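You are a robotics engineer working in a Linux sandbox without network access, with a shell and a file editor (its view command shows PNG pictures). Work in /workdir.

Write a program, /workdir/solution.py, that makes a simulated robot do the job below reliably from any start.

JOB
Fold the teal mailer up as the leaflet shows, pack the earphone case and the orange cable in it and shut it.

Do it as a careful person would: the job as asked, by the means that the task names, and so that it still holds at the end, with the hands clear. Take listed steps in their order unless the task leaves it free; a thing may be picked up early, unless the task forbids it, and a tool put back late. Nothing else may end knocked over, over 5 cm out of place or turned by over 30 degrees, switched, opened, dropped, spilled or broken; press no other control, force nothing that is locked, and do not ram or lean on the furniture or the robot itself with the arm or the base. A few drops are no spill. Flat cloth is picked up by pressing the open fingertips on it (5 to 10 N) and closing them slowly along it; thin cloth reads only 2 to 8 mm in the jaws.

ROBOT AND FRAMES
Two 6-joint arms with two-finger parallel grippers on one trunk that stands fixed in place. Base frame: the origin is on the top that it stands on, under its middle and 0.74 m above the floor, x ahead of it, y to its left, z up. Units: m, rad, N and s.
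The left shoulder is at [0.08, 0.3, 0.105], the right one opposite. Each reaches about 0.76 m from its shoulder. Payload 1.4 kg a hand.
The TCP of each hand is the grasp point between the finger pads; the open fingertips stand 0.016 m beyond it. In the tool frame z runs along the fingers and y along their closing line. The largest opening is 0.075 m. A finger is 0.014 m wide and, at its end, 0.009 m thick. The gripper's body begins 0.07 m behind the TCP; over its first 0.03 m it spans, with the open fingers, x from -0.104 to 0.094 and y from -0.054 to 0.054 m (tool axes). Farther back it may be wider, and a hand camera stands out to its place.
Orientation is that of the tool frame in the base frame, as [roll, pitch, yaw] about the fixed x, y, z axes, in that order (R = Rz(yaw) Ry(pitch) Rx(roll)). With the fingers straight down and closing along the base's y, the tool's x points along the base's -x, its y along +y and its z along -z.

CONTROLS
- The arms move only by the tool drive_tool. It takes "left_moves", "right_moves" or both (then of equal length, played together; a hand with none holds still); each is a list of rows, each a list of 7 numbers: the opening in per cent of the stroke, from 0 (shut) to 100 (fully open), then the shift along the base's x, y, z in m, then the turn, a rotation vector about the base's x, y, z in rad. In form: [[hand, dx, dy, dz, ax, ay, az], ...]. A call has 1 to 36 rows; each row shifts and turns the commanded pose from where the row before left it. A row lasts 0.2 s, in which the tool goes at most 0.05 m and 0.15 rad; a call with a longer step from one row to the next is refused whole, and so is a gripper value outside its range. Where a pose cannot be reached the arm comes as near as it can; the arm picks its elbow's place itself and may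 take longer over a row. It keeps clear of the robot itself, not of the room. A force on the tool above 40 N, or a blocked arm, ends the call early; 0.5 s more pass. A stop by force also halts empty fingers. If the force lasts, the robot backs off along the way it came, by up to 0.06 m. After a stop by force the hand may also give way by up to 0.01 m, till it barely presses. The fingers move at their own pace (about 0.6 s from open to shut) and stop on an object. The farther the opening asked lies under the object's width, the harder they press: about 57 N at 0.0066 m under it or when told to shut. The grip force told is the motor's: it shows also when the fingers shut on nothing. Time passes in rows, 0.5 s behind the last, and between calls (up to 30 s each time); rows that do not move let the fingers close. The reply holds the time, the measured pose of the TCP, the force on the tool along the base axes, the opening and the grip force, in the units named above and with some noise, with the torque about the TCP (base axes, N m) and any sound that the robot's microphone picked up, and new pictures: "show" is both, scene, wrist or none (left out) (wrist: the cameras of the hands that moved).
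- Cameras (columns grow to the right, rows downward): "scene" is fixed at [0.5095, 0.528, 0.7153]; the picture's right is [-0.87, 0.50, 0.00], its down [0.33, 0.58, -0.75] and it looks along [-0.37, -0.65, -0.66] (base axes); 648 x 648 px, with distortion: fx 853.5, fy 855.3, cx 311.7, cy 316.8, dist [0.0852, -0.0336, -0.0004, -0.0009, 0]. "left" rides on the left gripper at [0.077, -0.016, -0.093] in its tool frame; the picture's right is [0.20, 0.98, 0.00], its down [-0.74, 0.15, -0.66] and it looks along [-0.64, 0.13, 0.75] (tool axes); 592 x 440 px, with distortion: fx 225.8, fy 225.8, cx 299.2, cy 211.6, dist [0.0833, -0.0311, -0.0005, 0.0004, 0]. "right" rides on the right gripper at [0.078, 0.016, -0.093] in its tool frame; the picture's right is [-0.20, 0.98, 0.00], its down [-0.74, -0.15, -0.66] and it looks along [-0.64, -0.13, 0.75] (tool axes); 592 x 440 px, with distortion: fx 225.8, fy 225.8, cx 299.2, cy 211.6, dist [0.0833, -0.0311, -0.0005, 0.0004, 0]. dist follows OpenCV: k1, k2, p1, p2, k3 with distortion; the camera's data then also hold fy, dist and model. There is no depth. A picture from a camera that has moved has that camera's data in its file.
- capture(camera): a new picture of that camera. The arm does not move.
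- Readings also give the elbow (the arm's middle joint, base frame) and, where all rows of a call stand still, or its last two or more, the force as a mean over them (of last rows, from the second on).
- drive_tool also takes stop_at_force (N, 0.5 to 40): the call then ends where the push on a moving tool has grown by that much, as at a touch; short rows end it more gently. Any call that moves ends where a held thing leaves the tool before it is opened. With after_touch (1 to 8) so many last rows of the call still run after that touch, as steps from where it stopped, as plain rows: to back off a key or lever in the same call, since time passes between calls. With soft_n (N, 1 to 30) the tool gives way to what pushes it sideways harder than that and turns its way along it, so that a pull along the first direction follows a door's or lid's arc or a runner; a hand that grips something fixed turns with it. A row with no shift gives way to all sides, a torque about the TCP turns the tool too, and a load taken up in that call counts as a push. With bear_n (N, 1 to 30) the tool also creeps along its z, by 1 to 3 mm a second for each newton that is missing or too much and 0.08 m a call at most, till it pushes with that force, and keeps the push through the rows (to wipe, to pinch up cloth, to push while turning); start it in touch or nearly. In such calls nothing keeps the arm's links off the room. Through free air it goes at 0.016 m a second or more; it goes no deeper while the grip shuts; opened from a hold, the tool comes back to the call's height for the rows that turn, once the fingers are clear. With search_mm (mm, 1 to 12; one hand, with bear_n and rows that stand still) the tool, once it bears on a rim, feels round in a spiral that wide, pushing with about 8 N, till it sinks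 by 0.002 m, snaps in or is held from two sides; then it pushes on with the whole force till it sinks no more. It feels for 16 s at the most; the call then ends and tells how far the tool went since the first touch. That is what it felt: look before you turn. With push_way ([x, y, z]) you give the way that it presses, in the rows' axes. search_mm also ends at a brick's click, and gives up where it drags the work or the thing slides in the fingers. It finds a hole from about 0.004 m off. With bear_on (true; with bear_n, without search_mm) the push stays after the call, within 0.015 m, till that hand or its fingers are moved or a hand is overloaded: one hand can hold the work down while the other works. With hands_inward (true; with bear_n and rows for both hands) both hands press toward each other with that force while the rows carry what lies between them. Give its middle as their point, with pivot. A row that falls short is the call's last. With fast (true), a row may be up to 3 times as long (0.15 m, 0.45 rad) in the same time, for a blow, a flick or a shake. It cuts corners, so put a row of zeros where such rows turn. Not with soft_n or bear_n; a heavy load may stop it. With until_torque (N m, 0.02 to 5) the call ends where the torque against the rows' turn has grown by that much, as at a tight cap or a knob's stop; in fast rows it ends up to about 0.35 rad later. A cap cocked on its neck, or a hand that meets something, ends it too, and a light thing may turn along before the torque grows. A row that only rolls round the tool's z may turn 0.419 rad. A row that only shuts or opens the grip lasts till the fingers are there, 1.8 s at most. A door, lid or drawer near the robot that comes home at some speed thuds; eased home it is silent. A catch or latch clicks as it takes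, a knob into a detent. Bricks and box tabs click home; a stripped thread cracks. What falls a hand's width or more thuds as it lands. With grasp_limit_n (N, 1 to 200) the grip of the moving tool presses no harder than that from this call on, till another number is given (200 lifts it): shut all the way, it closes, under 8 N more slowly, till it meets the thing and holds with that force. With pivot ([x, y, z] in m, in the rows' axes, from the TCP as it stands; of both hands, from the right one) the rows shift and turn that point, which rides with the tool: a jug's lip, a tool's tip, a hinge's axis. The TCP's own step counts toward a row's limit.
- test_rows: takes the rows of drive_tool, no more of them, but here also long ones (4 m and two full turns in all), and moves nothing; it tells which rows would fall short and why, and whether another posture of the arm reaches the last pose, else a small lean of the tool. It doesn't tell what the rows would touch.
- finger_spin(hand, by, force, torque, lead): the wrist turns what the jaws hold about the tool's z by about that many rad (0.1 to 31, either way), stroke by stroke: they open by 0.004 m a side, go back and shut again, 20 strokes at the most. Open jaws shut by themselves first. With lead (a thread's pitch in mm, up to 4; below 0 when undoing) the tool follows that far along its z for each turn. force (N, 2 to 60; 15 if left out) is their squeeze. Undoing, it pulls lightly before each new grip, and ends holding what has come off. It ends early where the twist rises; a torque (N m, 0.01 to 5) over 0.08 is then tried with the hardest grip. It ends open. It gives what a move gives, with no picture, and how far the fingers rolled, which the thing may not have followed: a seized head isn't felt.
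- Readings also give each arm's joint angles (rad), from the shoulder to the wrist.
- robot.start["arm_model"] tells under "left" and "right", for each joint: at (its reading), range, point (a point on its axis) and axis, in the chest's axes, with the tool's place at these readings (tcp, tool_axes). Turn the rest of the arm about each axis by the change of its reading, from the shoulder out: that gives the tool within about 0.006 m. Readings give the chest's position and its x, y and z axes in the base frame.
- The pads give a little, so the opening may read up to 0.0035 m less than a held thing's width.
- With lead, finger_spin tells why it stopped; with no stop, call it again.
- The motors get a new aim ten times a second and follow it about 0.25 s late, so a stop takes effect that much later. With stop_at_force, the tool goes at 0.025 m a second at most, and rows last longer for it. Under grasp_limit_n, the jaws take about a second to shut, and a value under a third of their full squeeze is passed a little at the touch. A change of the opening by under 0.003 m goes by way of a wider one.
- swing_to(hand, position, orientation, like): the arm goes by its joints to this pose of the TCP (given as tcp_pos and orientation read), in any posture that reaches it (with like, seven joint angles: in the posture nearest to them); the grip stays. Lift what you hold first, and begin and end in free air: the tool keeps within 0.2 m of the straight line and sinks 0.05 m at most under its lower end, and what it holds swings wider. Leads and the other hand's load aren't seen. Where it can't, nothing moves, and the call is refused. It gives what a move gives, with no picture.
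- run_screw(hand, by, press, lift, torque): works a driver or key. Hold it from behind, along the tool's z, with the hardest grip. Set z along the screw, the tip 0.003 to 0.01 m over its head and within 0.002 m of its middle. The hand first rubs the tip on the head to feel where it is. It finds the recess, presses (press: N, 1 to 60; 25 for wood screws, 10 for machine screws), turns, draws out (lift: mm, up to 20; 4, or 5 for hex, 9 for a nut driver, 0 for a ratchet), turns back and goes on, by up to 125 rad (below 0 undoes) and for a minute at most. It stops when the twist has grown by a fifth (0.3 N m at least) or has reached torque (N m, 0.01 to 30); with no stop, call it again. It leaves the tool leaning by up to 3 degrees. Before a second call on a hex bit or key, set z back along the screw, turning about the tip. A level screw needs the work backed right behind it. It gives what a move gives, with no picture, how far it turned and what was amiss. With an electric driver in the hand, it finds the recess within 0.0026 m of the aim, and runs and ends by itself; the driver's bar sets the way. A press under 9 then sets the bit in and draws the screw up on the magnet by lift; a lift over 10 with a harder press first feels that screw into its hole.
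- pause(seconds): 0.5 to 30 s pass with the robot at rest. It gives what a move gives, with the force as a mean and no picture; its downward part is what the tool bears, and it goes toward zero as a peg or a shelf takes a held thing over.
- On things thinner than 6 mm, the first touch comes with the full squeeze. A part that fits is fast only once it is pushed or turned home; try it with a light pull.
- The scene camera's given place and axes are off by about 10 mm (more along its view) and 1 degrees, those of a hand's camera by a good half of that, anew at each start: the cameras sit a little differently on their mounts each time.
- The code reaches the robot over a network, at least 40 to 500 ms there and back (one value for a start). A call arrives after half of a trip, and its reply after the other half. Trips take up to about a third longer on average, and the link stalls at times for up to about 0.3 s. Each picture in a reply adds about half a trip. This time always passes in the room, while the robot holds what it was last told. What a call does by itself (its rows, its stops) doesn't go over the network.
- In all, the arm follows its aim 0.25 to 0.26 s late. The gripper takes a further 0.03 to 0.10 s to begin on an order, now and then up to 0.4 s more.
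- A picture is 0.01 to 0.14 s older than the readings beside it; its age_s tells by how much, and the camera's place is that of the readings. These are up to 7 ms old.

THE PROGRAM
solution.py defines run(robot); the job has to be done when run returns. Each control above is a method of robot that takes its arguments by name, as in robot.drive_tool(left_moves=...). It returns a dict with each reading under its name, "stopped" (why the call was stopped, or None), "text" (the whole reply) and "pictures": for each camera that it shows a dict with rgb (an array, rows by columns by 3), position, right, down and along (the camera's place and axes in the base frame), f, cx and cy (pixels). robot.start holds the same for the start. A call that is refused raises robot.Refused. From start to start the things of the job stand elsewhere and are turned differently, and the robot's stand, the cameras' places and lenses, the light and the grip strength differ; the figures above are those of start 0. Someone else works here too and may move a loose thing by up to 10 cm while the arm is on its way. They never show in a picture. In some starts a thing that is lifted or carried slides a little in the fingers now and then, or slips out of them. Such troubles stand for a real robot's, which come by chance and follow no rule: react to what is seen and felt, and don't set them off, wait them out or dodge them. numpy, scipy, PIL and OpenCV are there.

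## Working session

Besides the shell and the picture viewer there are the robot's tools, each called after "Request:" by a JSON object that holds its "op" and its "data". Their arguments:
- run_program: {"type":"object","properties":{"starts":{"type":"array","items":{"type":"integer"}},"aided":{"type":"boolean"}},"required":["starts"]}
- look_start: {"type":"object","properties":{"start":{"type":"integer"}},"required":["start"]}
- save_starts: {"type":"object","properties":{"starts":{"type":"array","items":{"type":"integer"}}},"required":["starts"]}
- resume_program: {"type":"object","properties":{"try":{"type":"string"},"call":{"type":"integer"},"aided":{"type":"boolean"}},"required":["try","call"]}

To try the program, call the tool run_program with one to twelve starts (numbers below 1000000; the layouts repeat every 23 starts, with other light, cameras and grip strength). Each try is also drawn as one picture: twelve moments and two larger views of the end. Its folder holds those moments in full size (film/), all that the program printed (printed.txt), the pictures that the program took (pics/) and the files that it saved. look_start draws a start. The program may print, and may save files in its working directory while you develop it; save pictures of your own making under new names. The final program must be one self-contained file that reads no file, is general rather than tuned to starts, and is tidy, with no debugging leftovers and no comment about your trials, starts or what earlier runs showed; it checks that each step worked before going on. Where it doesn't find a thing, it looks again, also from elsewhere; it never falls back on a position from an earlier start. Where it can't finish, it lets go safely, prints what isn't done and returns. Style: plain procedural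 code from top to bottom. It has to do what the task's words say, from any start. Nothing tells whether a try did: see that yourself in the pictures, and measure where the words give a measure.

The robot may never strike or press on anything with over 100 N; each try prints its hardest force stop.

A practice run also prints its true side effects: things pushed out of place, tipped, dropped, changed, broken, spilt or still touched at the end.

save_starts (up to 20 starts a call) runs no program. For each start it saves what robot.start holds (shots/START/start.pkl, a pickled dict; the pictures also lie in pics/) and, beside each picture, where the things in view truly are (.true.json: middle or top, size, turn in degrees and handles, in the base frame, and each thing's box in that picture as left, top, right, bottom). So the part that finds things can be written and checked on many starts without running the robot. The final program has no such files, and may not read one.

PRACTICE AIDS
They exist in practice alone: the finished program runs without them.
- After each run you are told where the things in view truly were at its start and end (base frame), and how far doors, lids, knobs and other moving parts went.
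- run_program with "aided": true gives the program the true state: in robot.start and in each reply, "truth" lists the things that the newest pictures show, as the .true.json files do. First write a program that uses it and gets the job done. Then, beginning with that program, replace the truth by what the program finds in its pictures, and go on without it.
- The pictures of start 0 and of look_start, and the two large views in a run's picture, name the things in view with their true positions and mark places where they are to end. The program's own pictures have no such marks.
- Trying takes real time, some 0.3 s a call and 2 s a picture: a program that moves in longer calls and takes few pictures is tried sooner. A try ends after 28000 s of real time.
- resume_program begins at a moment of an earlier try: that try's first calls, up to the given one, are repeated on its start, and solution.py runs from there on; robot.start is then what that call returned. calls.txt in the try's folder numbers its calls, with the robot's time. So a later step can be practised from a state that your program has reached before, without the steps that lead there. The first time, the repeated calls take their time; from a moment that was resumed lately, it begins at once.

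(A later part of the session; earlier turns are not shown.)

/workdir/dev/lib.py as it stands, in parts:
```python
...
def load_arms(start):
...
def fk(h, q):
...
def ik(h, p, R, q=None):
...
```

```bash
cd /workdir; ls; ls dev runs; cat dev/lib.py
```

```text
__pycache__
dev
pics
runs
shots
solution.py
start0
dev:
col.pkl
crop.py
dry.py
e1.py
e2.py
e3.py
e4.py
e5.py
e6.py
geo0.py
lib.py
mk.sh
pr.sh
sheet.py
top.py

runs:
002_start1
004_start16
005_start16
006_start16
007_start10
008_start10
009_start10
010_start10
011_start10
012_start10
013_start10
014_start10
015_start19
016_start19
import numpy as np, cv2, pickle
from scipy.spatial.transform import Rotation as Rot
np.set_printoptions(precision=4, suppress=True, linewidth=170)
HANDS = ('left', 'right')
DOWN = np.diag([-1.0, 1.0, -1.0])
S = {}
LOG = []
SNAPS = {}

def rot(axis, deg):
    a = np.array({'x': [1, 0, 0], 'y': [0, 1, 0], 'z': [0, 0, 1]}[axis] if isinstance(axis, str) else axis, float)
    return Rot.from_rotvec(a / np.linalg.norm(a) * np.radians(deg)).as_matrix()

def pose(h, r=None):
    r = r or S['last']
    return np.array(r[h + '_tcp_pos']), Rot.from_euler('xyz', r[h + '_orientation']).as_matrix()

def begin(robot):
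    S.update(robot=robot, last=robot.start, cmd={h: pose(h, robot.start) for h in HANDS},
             grip={h: min(100, robot.start[h + '_gripper_width'] / 0.075 * 100) for h in HANDS}, truth={}, n=0)
    for h in HANDS:
        if S['grip'][h] < 8: S['grip'][h] = 0
    note(robot.start)
    load_arms(robot.start) if 'arm_model' in robot.start else load_arms(ARMS0)
    if 'RESUME' in globals():
        import base64
        S.update(pickle.loads(base64.b64decode(RESUME)))

def snap():
    import copy
    SNAPS[S['n']] = copy.deepcopy({k: v for k, v in S.items() if k not in ('robot', 'last')})

def wait(t):
    S['n'] += 1
    r = note(S['robot'].pause(seconds=t)); snap()
    return r

def note(r):
    if 'left_tcp_pos' in r: S['last'] = r
    t = r.get('truth')
    if t:
        for x in (t['things'] if isinstance(t, dict) else t):
            S['truth'][x['name'].replace('teal mailer ', '')] = dict(x, n=S['n'])
    LOG.append(r)
    return r

def rows_for(start, way, step, turn):
    """way: list of dict hand -> (p, R, grip[, rows])"""
    out = {h: [] for h in start}
    cur = dict(start)
    for w in way:
        n = w.get('n', 1)
        for h in start:
            if h in w:
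                p, R = w[h][0], w[h][1]
                n = max(n, int(np.ceil(np.linalg.norm(p - cur[h][0]) / w.get('step', step) - 1e-6)), int(np.ceil(Rot.from_matrix(R @ cur[h][1].T).magnitude() / turn - 1e-6)))
        for h in start:
            p, R, g = w.get(h, cur[h])
            if g is None: g = cur[h][2]
            d = (np.array(p) - cur[h][0]) / n
            a = Rot.from_matrix(R @ cur[h][1].T).as_rotvec() / n
            out[h] += [[float(g)] + [float(x) for x in d] + [float(x) for x in a]] * n
            cur[h] = (np.array(p, float), R, g)
    return out, cur

def drive(way, step=0.04, turn=0.14, show=None, **kw):
    hs = [h for h in HANDS if any(h in w for w in way)]
    rows, cur = rows_for({h: (*S['cmd'][h], S['grip'][h]) for h in hs}, way, step, turn)
    n = len(rows[hs[0]])
    for i in range(0, n, 36):
        a = {h + '_moves': rows[h][i:i + 36] for h in hs}
        if show and i + 36 >= n: a['show'] = show
        S['n'] += 1
        r = note(S['robot'].drive_tool(**a, **kw))
        if 'out of reach' in r['text']: print('REACH', [l for l in r['text'].split('\n') if 'out of reach' in l])
        if r['stopped'] or 'out of reach' in r['text']:
            print('STOPPED', r['stopped'])
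            for h in hs:
                S['cmd'][h] = pose(h); S['grip'][h] = rows[h][i][0]
            snap()
            return r
    for h in hs:
        S['cmd'][h] = cur[h][:2]; S['grip'][h] = cur[h][2]
    snap()
    return r

def go(h, p, R=None, g=None, **kw):
    return drive([{h: (np.array(p, float), S['cmd'][h][1] if R is None else R, g)}], **kw)

def rep(tag, hs=HANDS):
    r = S['last']
    for h in hs:
        p, R = pose(h)
        print(f"[{S['n']}] {tag} t={r['t']:.1f} {h[0]} p={p*1000} err={np.round((p-S['cmd'][h][0])*1000,1)} rerr={np.round(np.degrees(Rot.from_matrix(R@S['cmd'][h][1].T).as_rotvec()),1)} F={r[h+'_wrist_force']} w={r[h+'_gripper_width']} q={np.round(r[h+'_joint angles'],2)}")

def angles(tag=''):
    T = S['truth']
    m = T.get('teal mailer', {})
    sh = lambda n: ''.join(w[0] for w in n.split())
    print('   ', tag, m.get('centre'), m.get('yaw'), m.get('tilt'), ' '.join(f"{sh(n)}={x['now']:.0f}" for n, x in sorted(T.items()) if 'now' in x and x['n'] == S['n'] and abs(x['now']) >= 0.5))

def cap(c):
    S['n'] += 1
    r = note(S['robot'].capture(camera=c)); snap()
    return r

def save():
    pickle.dump(LOG, open('log.pkl', 'wb')); pickle.dump(SNAPS, open('snaps.pkl', 'wb'))

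JOINTS = (0, 1, 3, 4, 5, 6)

def axis_turn(a, t):
    K = np.array([[0, -a[2], a[1]], [a[2], 0, -a[0]], [-a[1], a[0], 0]])
    return np.eye(3) + np.sin(t) * K + (1 - np.cos(t)) * K @ K

def load_arms(start):
    S['arm'] = {}
    for h in HANDS:
        m = start['arm_model'][h]
        o = np.array(start['chest position'])
        ax = np.array(m['axis'])[list(JOINTS)]
        S['arm'][h] = dict(at=np.array(m['at'])[list(JOINTS)], lim=np.array(m['range'])[list(JOINTS)], pt=np.array(m['point'])[list(JOINTS)] + o,
                           ax=ax / np.linalg.norm(ax, axis=1)[:, None], tcp=np.array(m['tcp']) + o, R=Rot.from_matrix(np.array(m['tool_axes']).T).as_matrix())

def fk(h, q):
    A = S['arm'][h]
    R, t = np.eye(3), np.zeros(3)
    pts, axs = [], []
    for i in range(6):
        pts.append(R @ A['pt'][i] + t); axs.append(R @ A['ax'][i])
        Ri = axis_turn(A['ax'][i], q[i] - A['at'][i])
        t = t + R @ (A['pt'][i] - Ri @ A['pt'][i]); R = R @ Ri
    return R @ A['tcp'] + t, R @ A['R'], np.array(pts), np.array(axs)

def joints(h, r=None):
    return np.array((r or S['last'])[h + '_joint angles'])[list(JOINTS)]

def ik(h, p, R, q=None):
    A = S['arm'][h]
    if q is None:
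        d = np.array(p)[:2] - A['pt'][0, :2] - 0.044 * R[:2, 0] - 0.17 * R[:2, 2]
        az = np.arctan2(d[1], d[0]); s = A['ax'][0, 2]
        q = np.array([az * s, 0.3, 1.5, 1.0, 1.57, 0.0])
    q = np.array(q, float)
    for _ in range(60):
        pp, RR, pts, axs = fk(h, q)
        e = np.r_[p - pp, 0.2 * Rot.from_matrix(R @ RR.T).as_rotvec()]
        if np.linalg.norm(e) < 1e-4: break
        J = np.vstack([np.cross(axs, pp - pts).T, 0.2 * axs.T])
        dq = np.linalg.solve(J.T @ J + 1e-5 * np.eye(6), J.T @ e)
        q += dq * min(1, 0.4 / np.abs(dq).max())
    margin = np.minimum(q - A['lim'][:, 0], A['lim'][:, 1] - q).min()
    return q, (margin if np.linalg.norm(e) < 1e-3 else -9)

def project(cam, P):
    d = np.asarray(P) - cam['position']
    z = d @ cam['along']
    x, y = d @ cam['right'] / z, d @ cam['down'] / z
    k1, k2, p1, p2, k3 = cam['dist']
    r = x * x + y * y
    g = 1 + k1 * r + k2 * r * r + k3 * r ** 3
    return np.stack([cam['f'] * (x * g + 2 * p1 * x * y + p2 * (r + 2 * x * x)) + cam['cx'], cam['fy'] * (y * g + p1 * (r + 2 * y * y) + 2 * p2 * x * y) + cam['cy']], -1)

ARMS0 = {'arm_model': {'left': {'at': [0.00698, 0.44541, 0.0, 1.33186, 1.37881, 1.56155, 0.00628], 'range': [[-2.58309, 3.01942], [-1.53589, 2.05949], [0.0, 0.0], [0.03491, 3.05433], [-1.53589, 1.53589], [0.03491, 3.10669], [-2.05949, 2.05949]], 'point': [[0.06, 0.3, -0.0409], [0.08, 0.2998, 0.0], [0.08, 0.2998, 0.0], [0.1937, 0.2991, 0.2383], [0.4458, 0.2973, 0.2468], [0.4842, 0.2971, 0.1722], [0.4442, 0.297, 0.1375]], 'axis': [[0.0, 0.0, -1.0], [0.0069, 1.0, 0.0], [0.0, 0.0, 0.0], [0.0069, 1.0, 0.0], [0.0069, 1.0, 0.0], [0.9999, -0.0069, -0.0145], [0.0145, 0.0091, 0.9999]], 'slides': [False, False, False, False, False, False, False], 'tcp': [0.3983, 0.2959, 0.0072], 'tool_axes':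 [[-0.9999, 0.0007, 0.0145], [0.0005, 1.0, -0.0091], [-0.0145, -0.0091, -0.9999]]}, 'right': {'at': [0.00611, 0.46251, 0.0, 1.28282, 1.42262, 1.56608, 0.00803], 'range': [[-2.58309, 3.01942], [-1.53589, 2.05949], [0.0, 0.0], [0.03491, 3.05433], [-1.53589, 1.53589], [0.03491, 3.10669], [-2.05949, 2.05949]], 'point': [[0.06, -0.3, -0.0409], [0.08, -0.2999, 0.0], [0.08, -0.2999, 0.0], [0.1978, -0.2991, 0.2363], [0.4495, -0.2976, 0.2529], [0.487, -0.2974, 0.1779], [0.4466, -0.2975, 0.1436]], 'axis': [[0.0, 0.0, 1.0], [-0.0062, 1.0, 0.0], [0.0, 0.0, 0.0], [-0.0062, 1.0, 0.0], [-0.0062, 1.0, 0.0], [-0.9996, -0.0062, 0.0262], [-0.0263, 0.0045, -0.9996]], 'slides': [False, False, False, False, False, False, False], 'tcp': [0.3992, -0.2968, 0.0138], 'tool_axes': [[-0.9997, 0.0018, 0.0263], [0.0019, 1.0, 0.0045], [-0.0263, 0.0045, -0.9996]]}}, 'chest position': [-0.0, 0.0002, 0.1051]}

def ori(yaw=0, out=0, side=0):
    """fingers down, turned by yaw; out leans the tips away from the camera side, side leans them to the left"""
    return rot('z', yaw) @ rot('y', -out) @ rot('x', side) @ DOWN

def quiet():
    import sys
    sys.stdout.flush()
    print(' ' * 3000)

def frame():
    m = S['truth']['teal mailer']
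    S['c'] = np.array(m['centre'][:2] + [0.0]); S['a'] = m['yaw'] - 90

def W(u, v, z):
    return S['c'] + rot('z', S['a']) @ np.array([u, v, z]) / 1000

def T(u, v, z, yaw, out=0, side=0, g=0, y=0):
    """fingertip at (u, v, z) mm in the mailer's frame"""
    R = ori(yaw + S['a'], out, side)
    return (W(u, v, z) - R @ np.array([0, y / 1000, 0.018]), R, g)

def tip(h):
    p, R = pose(h)
    return rot('z', -S['a']) @ (p + R[:, 2] * 0.018 - S['c']) * 1000

def rp(tag, hs=HANDS):
    r = S['last']
    print(f"[{S['n']}] {tag}", *[f"{h[0]} tip={np.round(tip(h))} e={np.round(rot('z',-S['a'])@(pose(h)[0]-S['cmd'][h][0])*1000)} w={r[h+'_gripper_width']*1000:.1f}" for h in hs], end='')
    angles()
    for l in r['text'].split('\n'):
        if not l.startswith(('left', 'right', 'chest', 't:', 'pictures', 'truth', 'stops so')): print('      >', l[:150])

def rays(cam, uv):
    K = np.array([[cam['f'], 0, cam['cx']], [0, cam['fy'], cam['cy']], [0, 0, 1]])
    n = cv2.undistortPoints(np.array(uv, float).reshape(-1, 1, 2), K, np.array(cam['dist'], float)).reshape(-1, 2)
    return n[:, :1] * cam['right'] + n[:, 1:] * cam['down'] + cam['along']

KP = np.array([80.0, 80.0, 80.0, 10.0, 10.0, 10.0])

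def loaded(h, pose_, F):
    """the command under which the tool stands at pose_ and pushes with F (mailer frame) at its tip"""
    p, R, g = pose_
    q, m = ik(h, p, R)
    _, _, pts, axs = fk(h, q)
    tau = np.cross(axs, p + 0.018 * R[:, 2] - pts) @ (rot('z', S['a']) @ np.array(F, float))
    p2, R2, _, _ = fk(h, q + tau / KP)
    return p2, R2, g

def aim(zdir, xhint):
    """tool axes from the fingers' direction and a hint for the camera side, both in the mailer's frame"""
    z = np.array(zdir, float); z /= np.linalg.norm(z)
    x = np.array(xhint, float); x -= z * (x @ z); x /= np.linalg.norm(x)
    return rot('z', S['a']) @ np.c_[x, np.cross(z, x), z]

def A(u, v, z, R, g=0, y=0):
    return (W(u, v, z) - R @ np.array([0, y / 1000, 0.018]), R, g)

def qerr(h):
    q = joints(h); qc, _ = ik(h, *S['cmd'][h], q)
    p, R, pts, axs = fk(h, q)
    Jv = np.cross(axs, p + 0.018 * R[:, 2] - pts)
    w = np.array([.3, .3, .3, 1, 3, 3])
    F = np.linalg.lstsq(Jv * w[:, None], KP * (qc - q) * w, rcond=None)[0]
    return np.round(KP * (qc - q), 2), np.round(rot('z', -S['a']) @ F, 1)
```

```bash
cd /workdir; cat dev/mk.sh dev/dry.py dev/pr.sh dev/sheet.py dev/e5.py dev/e6.py
```

```text
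#!/bin/bash
# R=run:call dev/mk.sh files
cd /workdir; cat dev/lib.py "$@" > solution.py
if [ -n "$R" ]; then python3 - "$R" >> solution.py <<'P'
import sys,glob,pickle,base64
r,c=sys.argv[1].split(':')
d=glob.glob(f'/workdir/runs/{r}*')[0]
print('\nRESUME = %r'%base64.b64encode(pickle.dumps(pickle.load(open(d+'/snaps.pkl','rb'))[int(c)])).decode())
P
fi
python3 -m py_compile solution.py
"""kinematic dry run of solution.py: python3 dev/dry.py START"""
import sys,json,os,pickle,numpy as np,importlib.util,io,contextlib
from scipy.spatial.transform import Rotation as Rot
sys.path.insert(0,'/workdir/dev')
spec=importlib.util.spec_from_file_location('sol','/workdir/solution.py'); sol=importlib.util.module_from_spec(spec); spec.loader.exec_module(sol)
s=sys.argv[1]
class Fake:
    Refused=ValueError
    def __init__(o):
        o.start=pickle.load(open(f'/workdir/shots/{s}/start.pkl','rb'))
        o.start['truth']=json.load(open(f'/workdir/shots/{s}/pics/000_scene.true.json'))['things']
        o.r={k:v for k,v in o.start.items() if k!='truth'}; o.p=None; o.n=0
    def init(o):
        if o.p is None:
            o.p={h:[np.array(x) for x in sol.S['cmd'][h]] for h in sol.HANDS}; o.q={h:sol.ik(h,*o.p[h])[0] for h in sol.HANDS}; o.g=dict(sol.S['grip'])
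    def out(o):
        o.init()
        for h in sol.HANDS:
            o.r[h+'_tcp_pos']=list(o.p[h][0]); o.r[h+'_orientation']=list(Rot.from_matrix(o.p[h][1]).as_euler('xyz')); q=o.q[h]; o.r[h+'_joint angles']=[q[0],q[1],0,*q[2:]]; o.r[h+'_gripper_width']=o.g[h]*0.00075
        return dict(o.r,text='')
    def drive_tool(o,left_moves=None,right_moves=None,**kw):
        o.init(); M={'left':left_moves,'right':right_moves}; worst={}; col=(9,'')
        for i in range(len(left_moves or right_moves)):
            for h in M:
                if M[h]:
                    r=M[h][i]; o.g[h]=r[0]; o.p[h]=[o.p[h][0]+r[1:4],Rot.from_rotvec(r[4:]).as_matrix()@o.p[h][1]]
                    q,m=sol.ik(h,*o.p[h],o.q[h])
                    if m>-9: o.q[h]=q
                    if m<worst.get(h,(0.04,))[0]: worst[h]=(m,i,np.round(q,2))
            if hasattr(sol,'self_gap'):
                c=sol.self_gap(o.q,o.g)
                if c[0]<col[0]: col=(*c,i)
        for h,w in worst.items(): print('DRY call',sol.S['n'],h,'margin %.2f row %d'%w[:2],w[2],file=sys.stderr)
        if col[0]<0.004: print('DRY call',sol.S['n'],'gap %.3f %s row %d'%col,file=sys.stderr)
        return o.out()
    def pause(o,**k): return o.out()
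    def capture(o,camera): return {'stopped':None,'text':'','pictures':o.start['pictures']}
    def test_rows(o,**k): return {'text':'every row is in reach'}
os.chdir('/tmp'); sol.DRY=True
with contextlib.redirect_stdout(io.StringIO()): sol.run(Fake())
print('dry ok')
#!/bin/bash
d=$(ls -d /workdir/runs/${1}* | sort -V | tail -1); echo $d; grep -v '^ *$' $d/printed.txt | cut -c1-${W:-220}
#!/usr/bin/env python3
"""sheet.py [run] pattern... -> /tmp/a.png ; env S=scale C=cols CROP=l,t,r,b"""
import sys,glob,os
from PIL import Image,ImageDraw
runs=sorted(glob.glob('/workdir/runs/*'),key=lambda p:int(os.path.basename(p).split('_')[0]))
a=sys.argv[1:]
run=runs[-1]
if a and a[0].startswith('@'): run=[r for r in runs if os.path.basename(r).startswith(a[0][1:])][-1]; a=a[1:]
fs=[]
for p in a: fs+=sorted(glob.glob(f'{run}/pics/{p}.png')) or sorted(glob.glob(f'{run}/{p}.png'))
s=float(os.environ.get('S',1)); c=int(os.environ.get('C',3))
ims=[Image.open(f).convert('RGB') for f in fs]
if 'CROP' in os.environ: ims=[i.crop(tuple(map(int,os.environ['CROP'].split(',')))) if ('scene' in f or 'film' in f or 'ALL' in os.environ) else i for i,f in zip(ims,fs)]
ims=[i.resize((int(i.width*s),int(i.height*s)),Image.LANCZOS) for i in ims]
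if 'FLIP' in os.environ: ims=[i.rotate(180) if ('left' in f or 'right' in f) else i for i,f in zip(ims,fs)]
w=max(i.width for i in ims);h=max(i.height for i in ims); c=min(c,len(ims))
W=Image.new('RGB',(w*c,h*((len(ims)+c-1)//c)))
for k,(i,f) in enumerate(zip(ims,fs)):
    ImageDraw.Draw(i).text((3,3),os.path.basename(f)[:-4],fill=(255,255,0)); W.paste(i,(k%c*w,k//c*h))
W.save('/tmp/a.png'); print(run,len(fs),W.size)

def fw(): return S['truth']['front wall']['now']

def run(robot):
    begin(robot)
    R=aim([-0.1,-0.35,-0.93],[-1,0,0])
    L=lambda u,v,z:A(u,v,z,R)
    drive([{'left':L(130,120,25)},{'left':L(140,50,20)},{'left':L(135,50,-18),'step':0.02}]); rp('under')
    def F(): print('        F',*qerr('left'))
    for u,z in [(120,-18),(108,-15),(105,-5),(100,8),(92,20),(80,32)]:
        drive([{'left':L(u,50,z)}],step=0.01); rp('lift',['left']); F()
    cap('left')
    if fw()>20 or 'DRY' in globals():
      for u in [65,115,50,115,35,100,20,90,5,80]:
        drive([{'left':L(u,50,36)}],step=0.01); rp('push',['left']); F()
        if u==100:
            wait(10); rp('wait',['left'])
    cap('left')
    save(); quiet()
import time
def row(a,b,g=0):
    return [g]+[float(x) for x in b[0]-a[0]]+[float(x) for x in Rot.from_matrix(b[1]@a[1].T).as_rotvec()]
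def okpath(h,a,b):
    q=ik(h,*a[:2])[0]; rv=Rot.from_matrix(b[1]@a[1].T).as_rotvec()
    for t in np.linspace(0,1,5):
        q,m=ik(h,a[0]+(b[0]-a[0])*t,Rot.from_rotvec(rv*t).as_matrix()@a[1],q)
        if m<0.03: return False
    return True
def run(robot):
    begin(robot); S['c']=np.array([0.3,0,0]); S['a']=0
    drive([{'left':T(50,280,60,0,10),'right':T(50,-280,60,0,10)}])
    l0,r0=S['cmd']['left'],S['cmd']['right']
    z=[0]*7; rng=np.random.default_rng(1); out=[]
    def rR(s):
        lean=rng.uniform(0,60); az=rng.uniform(-110,110)-s*45
        return rot([-np.sin(np.radians(az)),np.cos(np.radians(az)),0],-lean)@ori(-s*45+rng.uniform(-100,100))
    while len(out)<700:
        c=np.array([rng.uniform(-60,80),rng.uniform(-80,80),rng.uniform(20,90)])
        Rl,Rr=rR(1),rR(-1)
        d=rng.normal(size=3)*[50,0,30]
        l2=A(*(c+d+[0,-20,0]),Rl); l1=A(*(c+d+[0,230,0]),Rl); r1=A(*c,Rr)
        if not(okpath('left',l1,l2) and okpath('left',l0,l1) and okpath('right',r0,r1)): continue
        g=[0,100][rng.integers(2)]
        r=robot.test_rows(left_moves=[row(l0,l1,g),[g]+z[1:],row(l1,l2,g)],right_moves=[[g]+z[1:],row(r0,r1,g),[g]+z[1:]])
        out.append(('pair',l1,l2,r1,g,r['text']))
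    while len(out)<1000:
        Rl=rR(1)
        if len(out)%2: l1=A(50,rng.uniform(50,300),rng.uniform(30,120),Rl); l2=A(-170,rng.uniform(150,300),rng.uniform(20,120),Rl)
        else: l1=A(0,rng.uniform(50,100),rng.uniform(30,120),Rl); l2=A(-290,rng.uniform(-30,60),rng.uniform(20,150),Rl)
        if not(okpath('left',l0,l1) and okpath('left',l1,(l1[0]*0.3+l2[0]*0.7,Rl))): continue
        r=robot.test_rows(left_moves=[row(l0,l1),row(l1,l2)])
        out.append(('body',l1,l2,r0,0,r['text']))
    pickle.dump(out,open('col.pkl','wb'))
    quiet()
```

```bash
cd /workdir; ls shots/16/pics runs/014_start10 runs/014_start10/pics runs/005_start16/pics pics start0/pics; python3 - <<'P'
import pickle,collections,re
D=pickle.load(open('dev/col.pkl','rb'))
c=collections.Counter(re.sub(r'[-\d.]+','#',d[5])[:300] for d in D)
for k,v in c.most_common(12): print(v,k)
print(D[0])
P
```

```text
pics:

runs/005_start16/pics:
000_left.json
000_left.png
000_right.json
000_right.png
000_scene.json
000_scene.png
004_right.json
004_right.png
006_right.json
006_right.png
008_right.json
008_right.png
010_right.json
010_right.png
012_right.json
012_right.png
015_right.json
015_right.png
023_scene.json
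023_scene.png
029_scene.json
029_scene.png
030_left.json
030_left.png
030_scene.json
030_scene.png

runs/014_start10:
calls.txt
film
film.png
log.pkl
pics
printed.txt
snaps.pkl
solution.py

runs/014_start10/pics:
020_left.json
020_left.png
021_left.json
021_left.png

shots/16/pics:
000_left.json
000_left.png
000_left.true.json
000_right.json
000_right.png
000_right.true.json
000_scene.json
000_scene.png
000_scene.true.json

start0/pics:
000_left.json
000_left.png
000_right.json
000_right.png
000_scene.json
000_scene.png
484 left hand would fall short: row # (row #: the arm would meet the other arm; short by # m and # rad; another posture of the arm reaches the last pose)
212 every row is in reach
140 left hand would fall short: row # (row #: the arm would meet the robot's body; short by # m and # rad; no clear posture reaches the last pose from here)
62 left hand would fall short: row # (row #: the arm would meet the robot's body; short by # m and # rad; no clear posture reaches the last pose from here; it does with the tool turned by [#, #, #] rad about the base axes)
30 left hand would fall short: row #, #, # (row #: the arm would meet the robot's body; short by # m and # rad; another posture of the arm reaches the last pose)
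28 left hand would fall short: row # (row #: the arm would meet the other arm; short by # m and # rad; another posture of the arm reaches the last pose)
right hand would fall short: row #, # (row #: the arm would meet the other arm; short by # m and # rad; another posture of the arm reaches the last po
13 left hand would fall short: row # (row #: joint # at its end (# is at the shoulder); short by # m and # rad; no clear posture reaches the last pose from here; it does with the tool turned by [#, #, #] rad about the base axes)
9 left hand would fall short: row # (row #: the arm would meet the robot's body; short by # m and # rad; another posture of the arm reaches the last pose)
8 left hand would fall short: row # (row #: the arm would meet the other arm; short by # m and # rad; another posture of the arm reaches the last pose)
right hand would fall short: row # (row #: the arm would meet the other arm; short by # m and # rad; another posture of the arm reaches the last pose)
7 left hand would fall short: row # (row #: joint # at its end (# is at the shoulder); short by # m and # rad; no clear posture reaches the last pose from here)
2 left hand would fall short: row #, # (row #: the arm would meet the robot's body; short by # m and # rad; another posture of the arm reaches the last pose)
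2 left hand would fall short: row # (row #: joint #, # at its end (# is at the shoulder); short by # m and # rad; no clear posture reaches the last pose from here)
('pair', (array([0.32541387, 0.31712657, 0.05631741]), array([[-0.4692935 ,  0.88147098,  0.05265475],
       [ 0.46174474,  0.29578511, -0.83624336],
       [-0.75269875, -0.36813052, -0.54582462]]), 0), (array([0.32541387, 0.06712657, 0.05631741]), array([[-0.4692935 ,  0.88147098,  0.05265475],
       [ 0.46174474,  0.29578511, -0.83624336],
       [-0.75269875, -0.36813052, -0.54582462]]), 0), (array([0.29922259, 0.06627056, 0.04174245]), array([[-0.29766442, -0.65904618,  0.69069098],
       [-0.68899614,  0.64909713,  0.322424  ],
       [-0.66081784, -0.37990927, -0.64729339]]), 0), 100, 'every row is in reach')
```

View /workdir/start0/pics/000_scene.png

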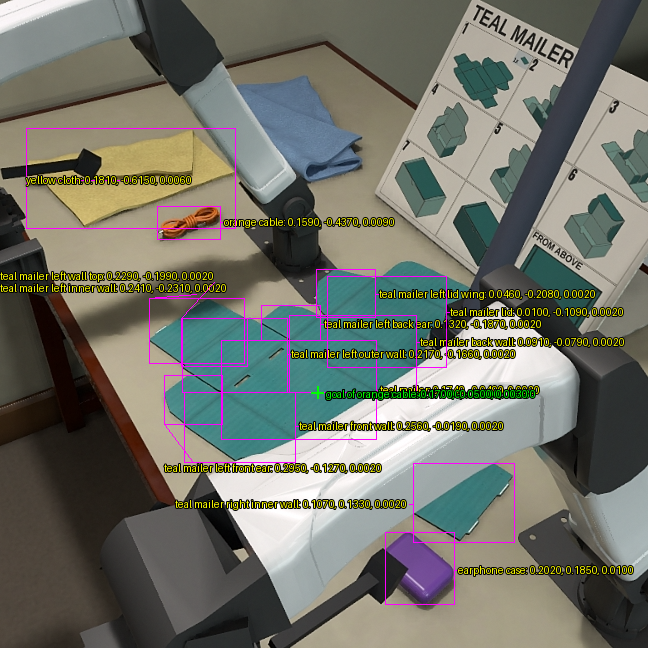

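```bash
cd /workdir; cat > dev/fitcol.py <<'P'
import sys,pickle,re,numpy as np
sys.path.insert(0,'/workdir/dev')
from lib import *
import lib
load_arms(pickle.load(open('/workdir/shots/19/start.pkl','rb')))
D=pickle.load(open('/workdir/dev/col.pkl','rb'))
out=[]
for kind,l1,l2,r1,g,t in D:
    qr=ik('right',*r1[:2])[0]; q1=ik('left',*l1[:2])[0]
    L=np.linalg.norm(l2[0]-l1[0])
    if t.startswith('every'): s=None; what='free'
    else:
        m=re.match(r'left hand would fall short: row (\d) \(row \d: the arm would meet (the other arm|the robot.s body); short by ([\d.]+) m',t)
        if not m or 'right hand' in t or int(m[1])!=(3 if kind=='pair' else 2): continue
        s=1-float(m[3])/L; what='pair' if 'other' in m[2] else 'body'
    q=q1; path=[]
    for f in np.linspace(0,1 if s is None else s,8):
        q,mm=ik('left',l1[0]+(l2[0]-l1[0])*f,l1[1],q); path.append(q)
    if mm<-1: continue
    out.append((kind,what,s,np.array(path),qr,g))
pickle.dump(out,open('/workdir/dev/col2.pkl','wb'))
import collections; print(collections.Counter((o[0],o[1]) for o in out))
print(sorted(set(re.findall(r'short by ([\d.]+) m',' '.join(d[5] for d in D))))[:60])
P
python3 dev/fitcol.py
```

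```text
Counter({('pair', 'pair'): 484, ('body', 'body'): 206, ('pair', 'free'): 140, ('body', 'free'): 72, ('pair', 'body'): 5})
['0.003', '0.004', '0.005', '0.006', '0.007', '0.008', '0.009', '0.01', '0.011', '0.012', '0.013', '0.014', '0.015', '0.016', '0.017', '0.018', '0.019', '0.02', '0.021', '0.022', '0.023', '0.024', '0.025', '0.026', '0.027', '0.028', '0.029', '0.03', '0.031', '0.032', '0.033', '0.034', '0.035', '0.036', '0.037', '0.038', '0.039', '0.04', '0.041', '0.042', '0.043', '0.044', '0.045', '0.046', '0.047', '0.048', '0.05', '0.051', '0.052', '0.053', '0.054', '0.055', '0.056', '0.057', '0.058', '0.06', '0.061', '0.062', '0.063', '0.064']
```

```bash
cd /workdir; cat > dev/fitcol2.py <<'P'
import sys,pickle,numpy as np
sys.path.insert(0,'/workdir/dev')
from lib import *
from scipy.optimize import least_squares
load_arms(pickle.load(open('/workdir/shots/19/start.pkl','rb')))
D=pickle.load(open('/workdir/dev/col2.pkl','rb'))
def frames(h,q):
    p,R,pts,axs=fk(h,q); s=1 if h=='left' else -1
    n=np.array([-np.sin(np.arctan2(*(pts[3]-pts[0])[1::-1])),np.cos(np.arctan2(*(pts[3]-pts[0])[1::-1])),0]); n=axs[1]*np.sign(axs[1]@n)
    def F(o,z,y):
        z=z/np.linalg.norm(z); y=y-z*(y@z); y/=np.linalg.norm(y); return np.c_[np.cross(y,z),y*s,z,o]
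    return np.array([F(pts[1],pts[2]-pts[1],axs[1]),F(pts[2],pts[3]-pts[2],axs[1]),F(pts[3],axs[4]*np.sign(axs[4]@np.cross(axs[1],pts[4]-pts[3])),axs[1]),np.c_[R[:,0],R[:,1]*s,R[:,2],p]])
def segd(a,b,c,d):
    u=b-a;v=d-c;w=a-c
    A=(u*u).sum(-1)+1e-12;B=(u*v).sum(-1);C=(v*v).sum(-1)+1e-12;Dd=(u*w).sum(-1);E=(v*w).sum(-1)
    s=np.clip((B*E-C*Dd)/(A*C-B*B+1e-12),0,1); t=np.clip((B*s+E)/C,0,1); s=np.clip((B*t-Dd)/A,0,1)
    return np.linalg.norm(w+u*s[...,None]-v*t[...,None],axis=-1)
if __name__=='__main__':
  P=[d for d in D if d[0]=='pair' and d[1]!='body']
  FL=np.array([frames('left',d[3][-1]) for d in P]); FR=np.array([frames('right',d[4]) for d in P]); hit=np.array([d[1]=='pair' for d in P]); g=np.array([d[5] for d in P])
  print(np.round(np.linalg.inv(FL[0,2,:,:3])@(fk('left',P[0][3][-1])[2][4]-FL[0,2,:,3]),3))
  inits={'a':[(1,0,0,0,0,0,.25,.04),(3,-.044,0,-.22,-.044,0,-.09,.05),(3,-.044,0,-.09,0,0,0,.02),(3,0,0,-.12,.085,-.016,-.1,.03),(3,-.06,-.04,-.09,-.06,.04,-.09,.04)],
   'b':[(1,0,0,0,0,0,.25,.04),(2,0,0,0,.08,0,0,.04),(3,-.044,0,-.16,-.044,0,-.09,.05),(3,0,0,-.07,0,0,0,.02),(3,0,0,-.12,.085,-.016,-.1,.03),(3,-.044,-.04,-.09,-.044,.04,-.09,.04)],
   'c':[(1,0,0,0,0,0,.25,.04),(3,0,0,-.2,0,0,-.05,.07)],
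   'd':[(1,0,0,0,0,0,.25,.04),(3,-.044,0,-.2,-.044,0,-.1,.07),(3,0,0,-.1,0,0,0,.04),(3,0,0,-.1,.08,0,-.1,.04)]}
  for k,I in inits.items():
    I=np.array(I); L=I[:,0].astype(int)
    def gap(x,sm):
        x=x.reshape(-1,7)
        def w(F,j): return np.einsum('nkij,kj->nki',F[:,L,:,:3],x[:,j:j+3])+F[:,L,:,3]
        d=segd(w(FL,0)[:,:,None],w(FL,3)[:,:,None],w(FR,0)[:,None],w(FR,3)[:,None])-x[:,6][:,None]-x[:,6][None]
        d=d.reshape(len(d),-1); m=d.min(1)
        return m-sm*np.log(np.exp(-(d-m[:,None])/sm).sum(1)),d.argmin(1)
    x=I[:,1:].ravel().copy(); x0=x.copy()
    for sm in (.01,.003,.0005):
        f=lambda x:np.r_[np.where(hit,gap(x,sm)[0],np.minimum(gap(x,sm)[0],0)),0.02*(x-x0)]
        x=least_squares(f,x,loss='soft_l1',f_scale=.003,max_nfev=40).x
    e,am=gap(x,.0001); print(k,'rms',e[hit].std(),'med',np.median(abs(e[hit])),'p95',np.percentile(abs(e[hit]),95),'free viol',(e[~hit]<-.003).sum(),'grip',e[hit&(g>0)].mean(),e[hit&(g==0)].mean())
    print(np.c_[L,np.round(x.reshape(-1,7)*1000)]); print(np.bincount(am[hit],minlength=len(L)**2).reshape(len(L),-1))
P
time python3 dev/fitcol2.py
```

```text
[-0.074 -0.    -0.04 ]Traceback (most recent call last):
  File "/workdir/dev/fitcol2.py", line 37, in <module>
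    x=least_squares(f,x,loss='soft_l1',f_scale=.003,max_nfev=40).x
      ~~~~~~~~~~~~~^^^^^^^^^^^^^^^^^^^^^^^^^^^^^^^^^^^^^^^^^^^^^
    return func(*args, **kwargs)
    vector_fun = VectorFunction(
        fun_wrapped,
    ...<6 lines>...
        workers=workers
    )
    self._update_fun()
    ~~~~~~~~~~~~~~~~^^
    self.f = self.fun_wrapped(xp_copy(self.x))
             ~~~~~~~~~~~~~~~~^^^^^^^^^^^^^^^^^
    return np.atleast_1d(self.fun(x))
                         ~~~~~~~~^^^
    return self.f(x, *self.args, **self.kwargs)
           ~~~~~~^^^^^^^^^^^^^^^^^^^^^^^^^^^^^^
  File "/workdir/dev/fitcol2.py", line 36, in <lambda>
    f=lambda x:np.r_[np.where(hit,gap(x,sm)[0],np.minimum(gap(x,sm)[0],0)),0.02*(x-x0)]
                                  ~~~^^^^^^
  File "/workdir/dev/fitcol2.py", line 31, in gap
    d=segd(w(FL,0)[:,:,None],w(FL,3)[:,:,None],w(FR,0)[:,None],w(FR,3)[:,None])-x[:,6][:,None]-x[:,6][None]
           ~^^^^^^
  File "/workdir/dev/fitcol2.py", line 30, in w
    def w(F,j): return np.einsum('nkij,kj->nki',F[:,L,:,:3],x[:,j:j+3])+F[:,L,:,3]
                       ~~~~~~~~~~~~~~~~~~~~~~~~~~~~~~~~~~~~~~~~~~~~~~~~^~~~~~~~~~~
ValueError: operands could not be broadcast together with shapes (624,5,3) (5,624,3) 

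real	0m4.661s
user	0m2.582s
sys	0m0.382s
```

```bash
cd /workdir; sed -i 's/+F\[:,L,:,3\]/+F[:,L][...,3]/' dev/fitcol2.py; time python3 dev/fitcol2.py
```

```text
[-0.074 -0.    -0.04 ]
a rms 0.004792017002374322 med 0.0025280431742380396 p95 0.010862858657741024 free viol 7 grip 0.0011493421494851322 0.0011369637982159022
[[   1. -104.  -83.   50.   -3.   12.  496.    3.]
 [   3. -153.  148. -281.  -91. -144.  -52.    3.]
 [   3.   86.  -24. -261. -304.  -17.  415.    2.]
 [   3. -165.  196.  181.  174.  -83. -166.    2.]
 [   3.  -10. -226. -209.  -82.   87. -169.    2.]]
[[43 38  6  8 12]
 [32 34 32 15 20]
 [11 16 34 29 10]
 [ 2 14 27 20 10]
 [16 22  9  4 20]]
b rms 0.00636173763824786 med 0.002995380905170832 p95 0.013097115152604989 free viol 13 grip 0.0005075581945772836 0.0007621450195526349
[[   1. -178.  -87.   52. -154.   26.  253.   20.]
 [   2.  -76.    7.  -70.   -6.  -13.   -0.   41.]
 [   3.  -56.   97. -179. -106.  -42.  -82.    5.]
 [   3.  -22.   32. -151.  -17.  -47.  130.    3.]
 [   3.   32.   66. -128.  177. -116.   12.    2.]
 [   3.    1.  -59. -113.  -95.   55.  -69.    3.]]
[[  1   2   0   0   0   0]
 [  2 224  24   0   3  27]
 [  0  33  13   0  13  17]
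 [  0   0   1  25   9   0]
 [  0   5   5   3   9  11]
 [  0  27   7   1   8  14]]
c rms 0.015897006252736053 med 0.007524149981477532 p95 0.03566136941273827 free viol 30 grip 0.002205073865260095 0.0018989557118977822
[[   1.   47. -193.  -61. -114.  -29.  372.    4.]
 [   3.  -47.    6. -165.  -42.   -1. -156.   74.]]
[[ 91  57]
 [ 26 310]]
d rms 0.007628750575689369 med 0.004568997823277835 p95 0.016361480763167055 free viol 26 grip 0.001754322185437025 0.001415321257905454
[[   1. -154.  -46.   64.  -17.  -10.  343.   22.]
 [   3. -122.   84. -136.  -42. -106. -147.    5.]
 [   3.   -9.   74. -150. -184.  -39.   78.    2.]
 [   3. -141.  -52. -106.  156.  -36.  -90.    5.]]
[[83 22  2 22]
 [25 50  9 46]
 [ 0  7 24 19]
 [ 5 62 27 81]]
real	4m22.484s
user	3m26.365s
sys	0m44.251s
```

```bash
cd /workdir; cat > dev/fitcol3.py <<'P'
import os; os.environ['OMP_NUM_THREADS']='1'; os.environ['OPENBLAS_NUM_THREADS']='1'
from fitcol2 import *
P=[d for d in D if d[0]=='pair' and d[1]!='body']
FL=[];FR=[];hit=[]
for d in P:
    fr=frames('right',d[4])
    for k in (7,5,3):
        FL.append(frames('left',d[3][k])); FR.append(fr); hit.append(k==7 and d[1]=='pair')
FL=np.array(FL);FR=np.array(FR);hit=np.array(hit); test=(np.arange(len(hit))//3)%5==0
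I=[(1,0,0,z,.04) for z in (.1,.16,.21,.25)]+[(2,0,0,0,.04),(2,-.04,0,-.03,.04),(2,-.074,0,-.06,.04),(2,-.074,0,0,.04)]+[(3,-.044,0,-.13,.04),(3,-.044,.03,-.09,.035),(3,-.044,-.03,-.09,.035),(3,-.08,0,-.09,.03),(3,0,0,-.09,.03),(3,-.02,0,-.04,.02),(3,0,0,0,.015),(3,.04,-.008,-.12,.02),(3,.08,-.016,-.1,.03)]
I=np.array(I);L=I[:,0].astype(int);x=I[:,1:].copy();x0=x.copy()
RL,TL,RR,TR=FL[:,L][...,:3],FL[:,L][...,3],FR[:,L][...,:3],FR[:,L][...,3]
m1=0*x;m2=0*x;N=np.arange(len(hit))
for it in range(1500):
    a=np.einsum('nkij,kj->nki',RL,x[:,:3])+TL;b=np.einsum('nkij,kj->nki',RR,x[:,:3])+TR
    dist=np.sqrt(np.maximum((a*a).sum(-1)[:,:,None]+(b*b).sum(-1)[:,None]-2*a@b.transpose(0,2,1),1e-9)); d=dist-x[:,3][:,None]-x[:,3]
    m=d.min((1,2)); sm=.006*(1-it/1500)+.0003
    w=np.exp(-(d-m[:,None,None])/sm); w/=w.sum((1,2),keepdims=True)
    e=np.where(hit,m,np.minimum(m,0)); ge=np.clip(e/.003,-1,1)*~test
    w*=ge[:,None,None]; wn=w/dist
    ga=a*wn.sum(2)[...,None]-wn@b; gb=b*wn.sum(1)[...,None]-wn.transpose(0,2,1)@a
    g=np.c_[np.einsum('nkij,nki->kj',RL,ga)+np.einsum('nkij,nki->kj',RR,gb),-(w.sum((0,1))+w.sum((0,2)))]+10*(x-x0)
    m1=.9*m1+.1*g;m2=.99*m2+.01*g*g; x-=.001*(1.05-it/1500)*m1/(np.sqrt(m2)+1e-6); x[:,3]=np.maximum(x[:,3],.008)
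    if it%300==0 or it==1499: print(it,'train',np.median(abs(e[hit&~test])),np.percentile(abs(e[hit&~test]),95),'test',np.median(abs(e[hit&test])),np.percentile(abs(e[hit&test]),95),(e[~hit]<-.003).sum())
am=d.reshape(len(d),-1).argmin(1)[hit]; cnt=np.bincount(am//len(L),minlength=len(L))+np.bincount(am%len(L),minlength=len(L))
print(np.c_[L,np.round(x*1000),cnt]); pickle.dump((L,x),open('/workdir/dev/spheres.pkl','wb'))
P
cd dev; time python3 fitcol3.py
```

```text
0 train 0.009082746743273674 0.03715307795089234 test 0.009670888293532728 0.03905578462948188 157
300 train 0.0017302745209647197 0.011175873116084548 test 0.0022046797534323176 0.007769845609863908 15
600 train 0.0017270723086445505 0.011156108052720224 test 0.0023727592917184154 0.007598511107227596 16
900 train 0.0018016851429767406 0.01053164890722097 test 0.0022234711419888767 0.007722853350229426 19
1200 train 0.0017835755228735595 0.009842389865694731 test 0.002014294812822809 0.007637337142397657 15
1499 train 0.0017114134980112349 0.009764291302591727 test 0.0020867403355138425 0.007603220152343125 18
[[   1.  -47.  -41.   75.   40.    4.]
 [   1.  -12.    3.  165.   35.    5.]
 [   1.   -1.    2.  211.   38.    0.]
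 [   1.   -3.   -6.  252.   44.    4.]
 [   2.  -16.  -31.   -2.   33.   94.]
 [   2.  -54.    1.  -63.   39.  122.]
 [   2.  -81.    3.  -65.   40.  441.]
 [   2.  -69.   -0.    1.   37.   11.]
 [   3.  -46.   -3. -142.   28.   18.]
 [   3.  -19.   17.  -99.   17.    7.]
 [   3.  -40.  -55.  -95.    8.   50.]
 [   3.  -98.  -29.  -87.   12.   83.]
 [   3.    7.   40. -100.   14.    3.]
 [   3.  -76.    6.  -26.   11.   28.]
 [   3.  -38.   12.   -8.    8.   11.]
 [   3.   28.  -10. -121.    8.   14.]
 [   3.   91.  -29. -109.    8.   73.]]
real	1m38.213s
user	1m21.234s
sys	0m4.167s
```

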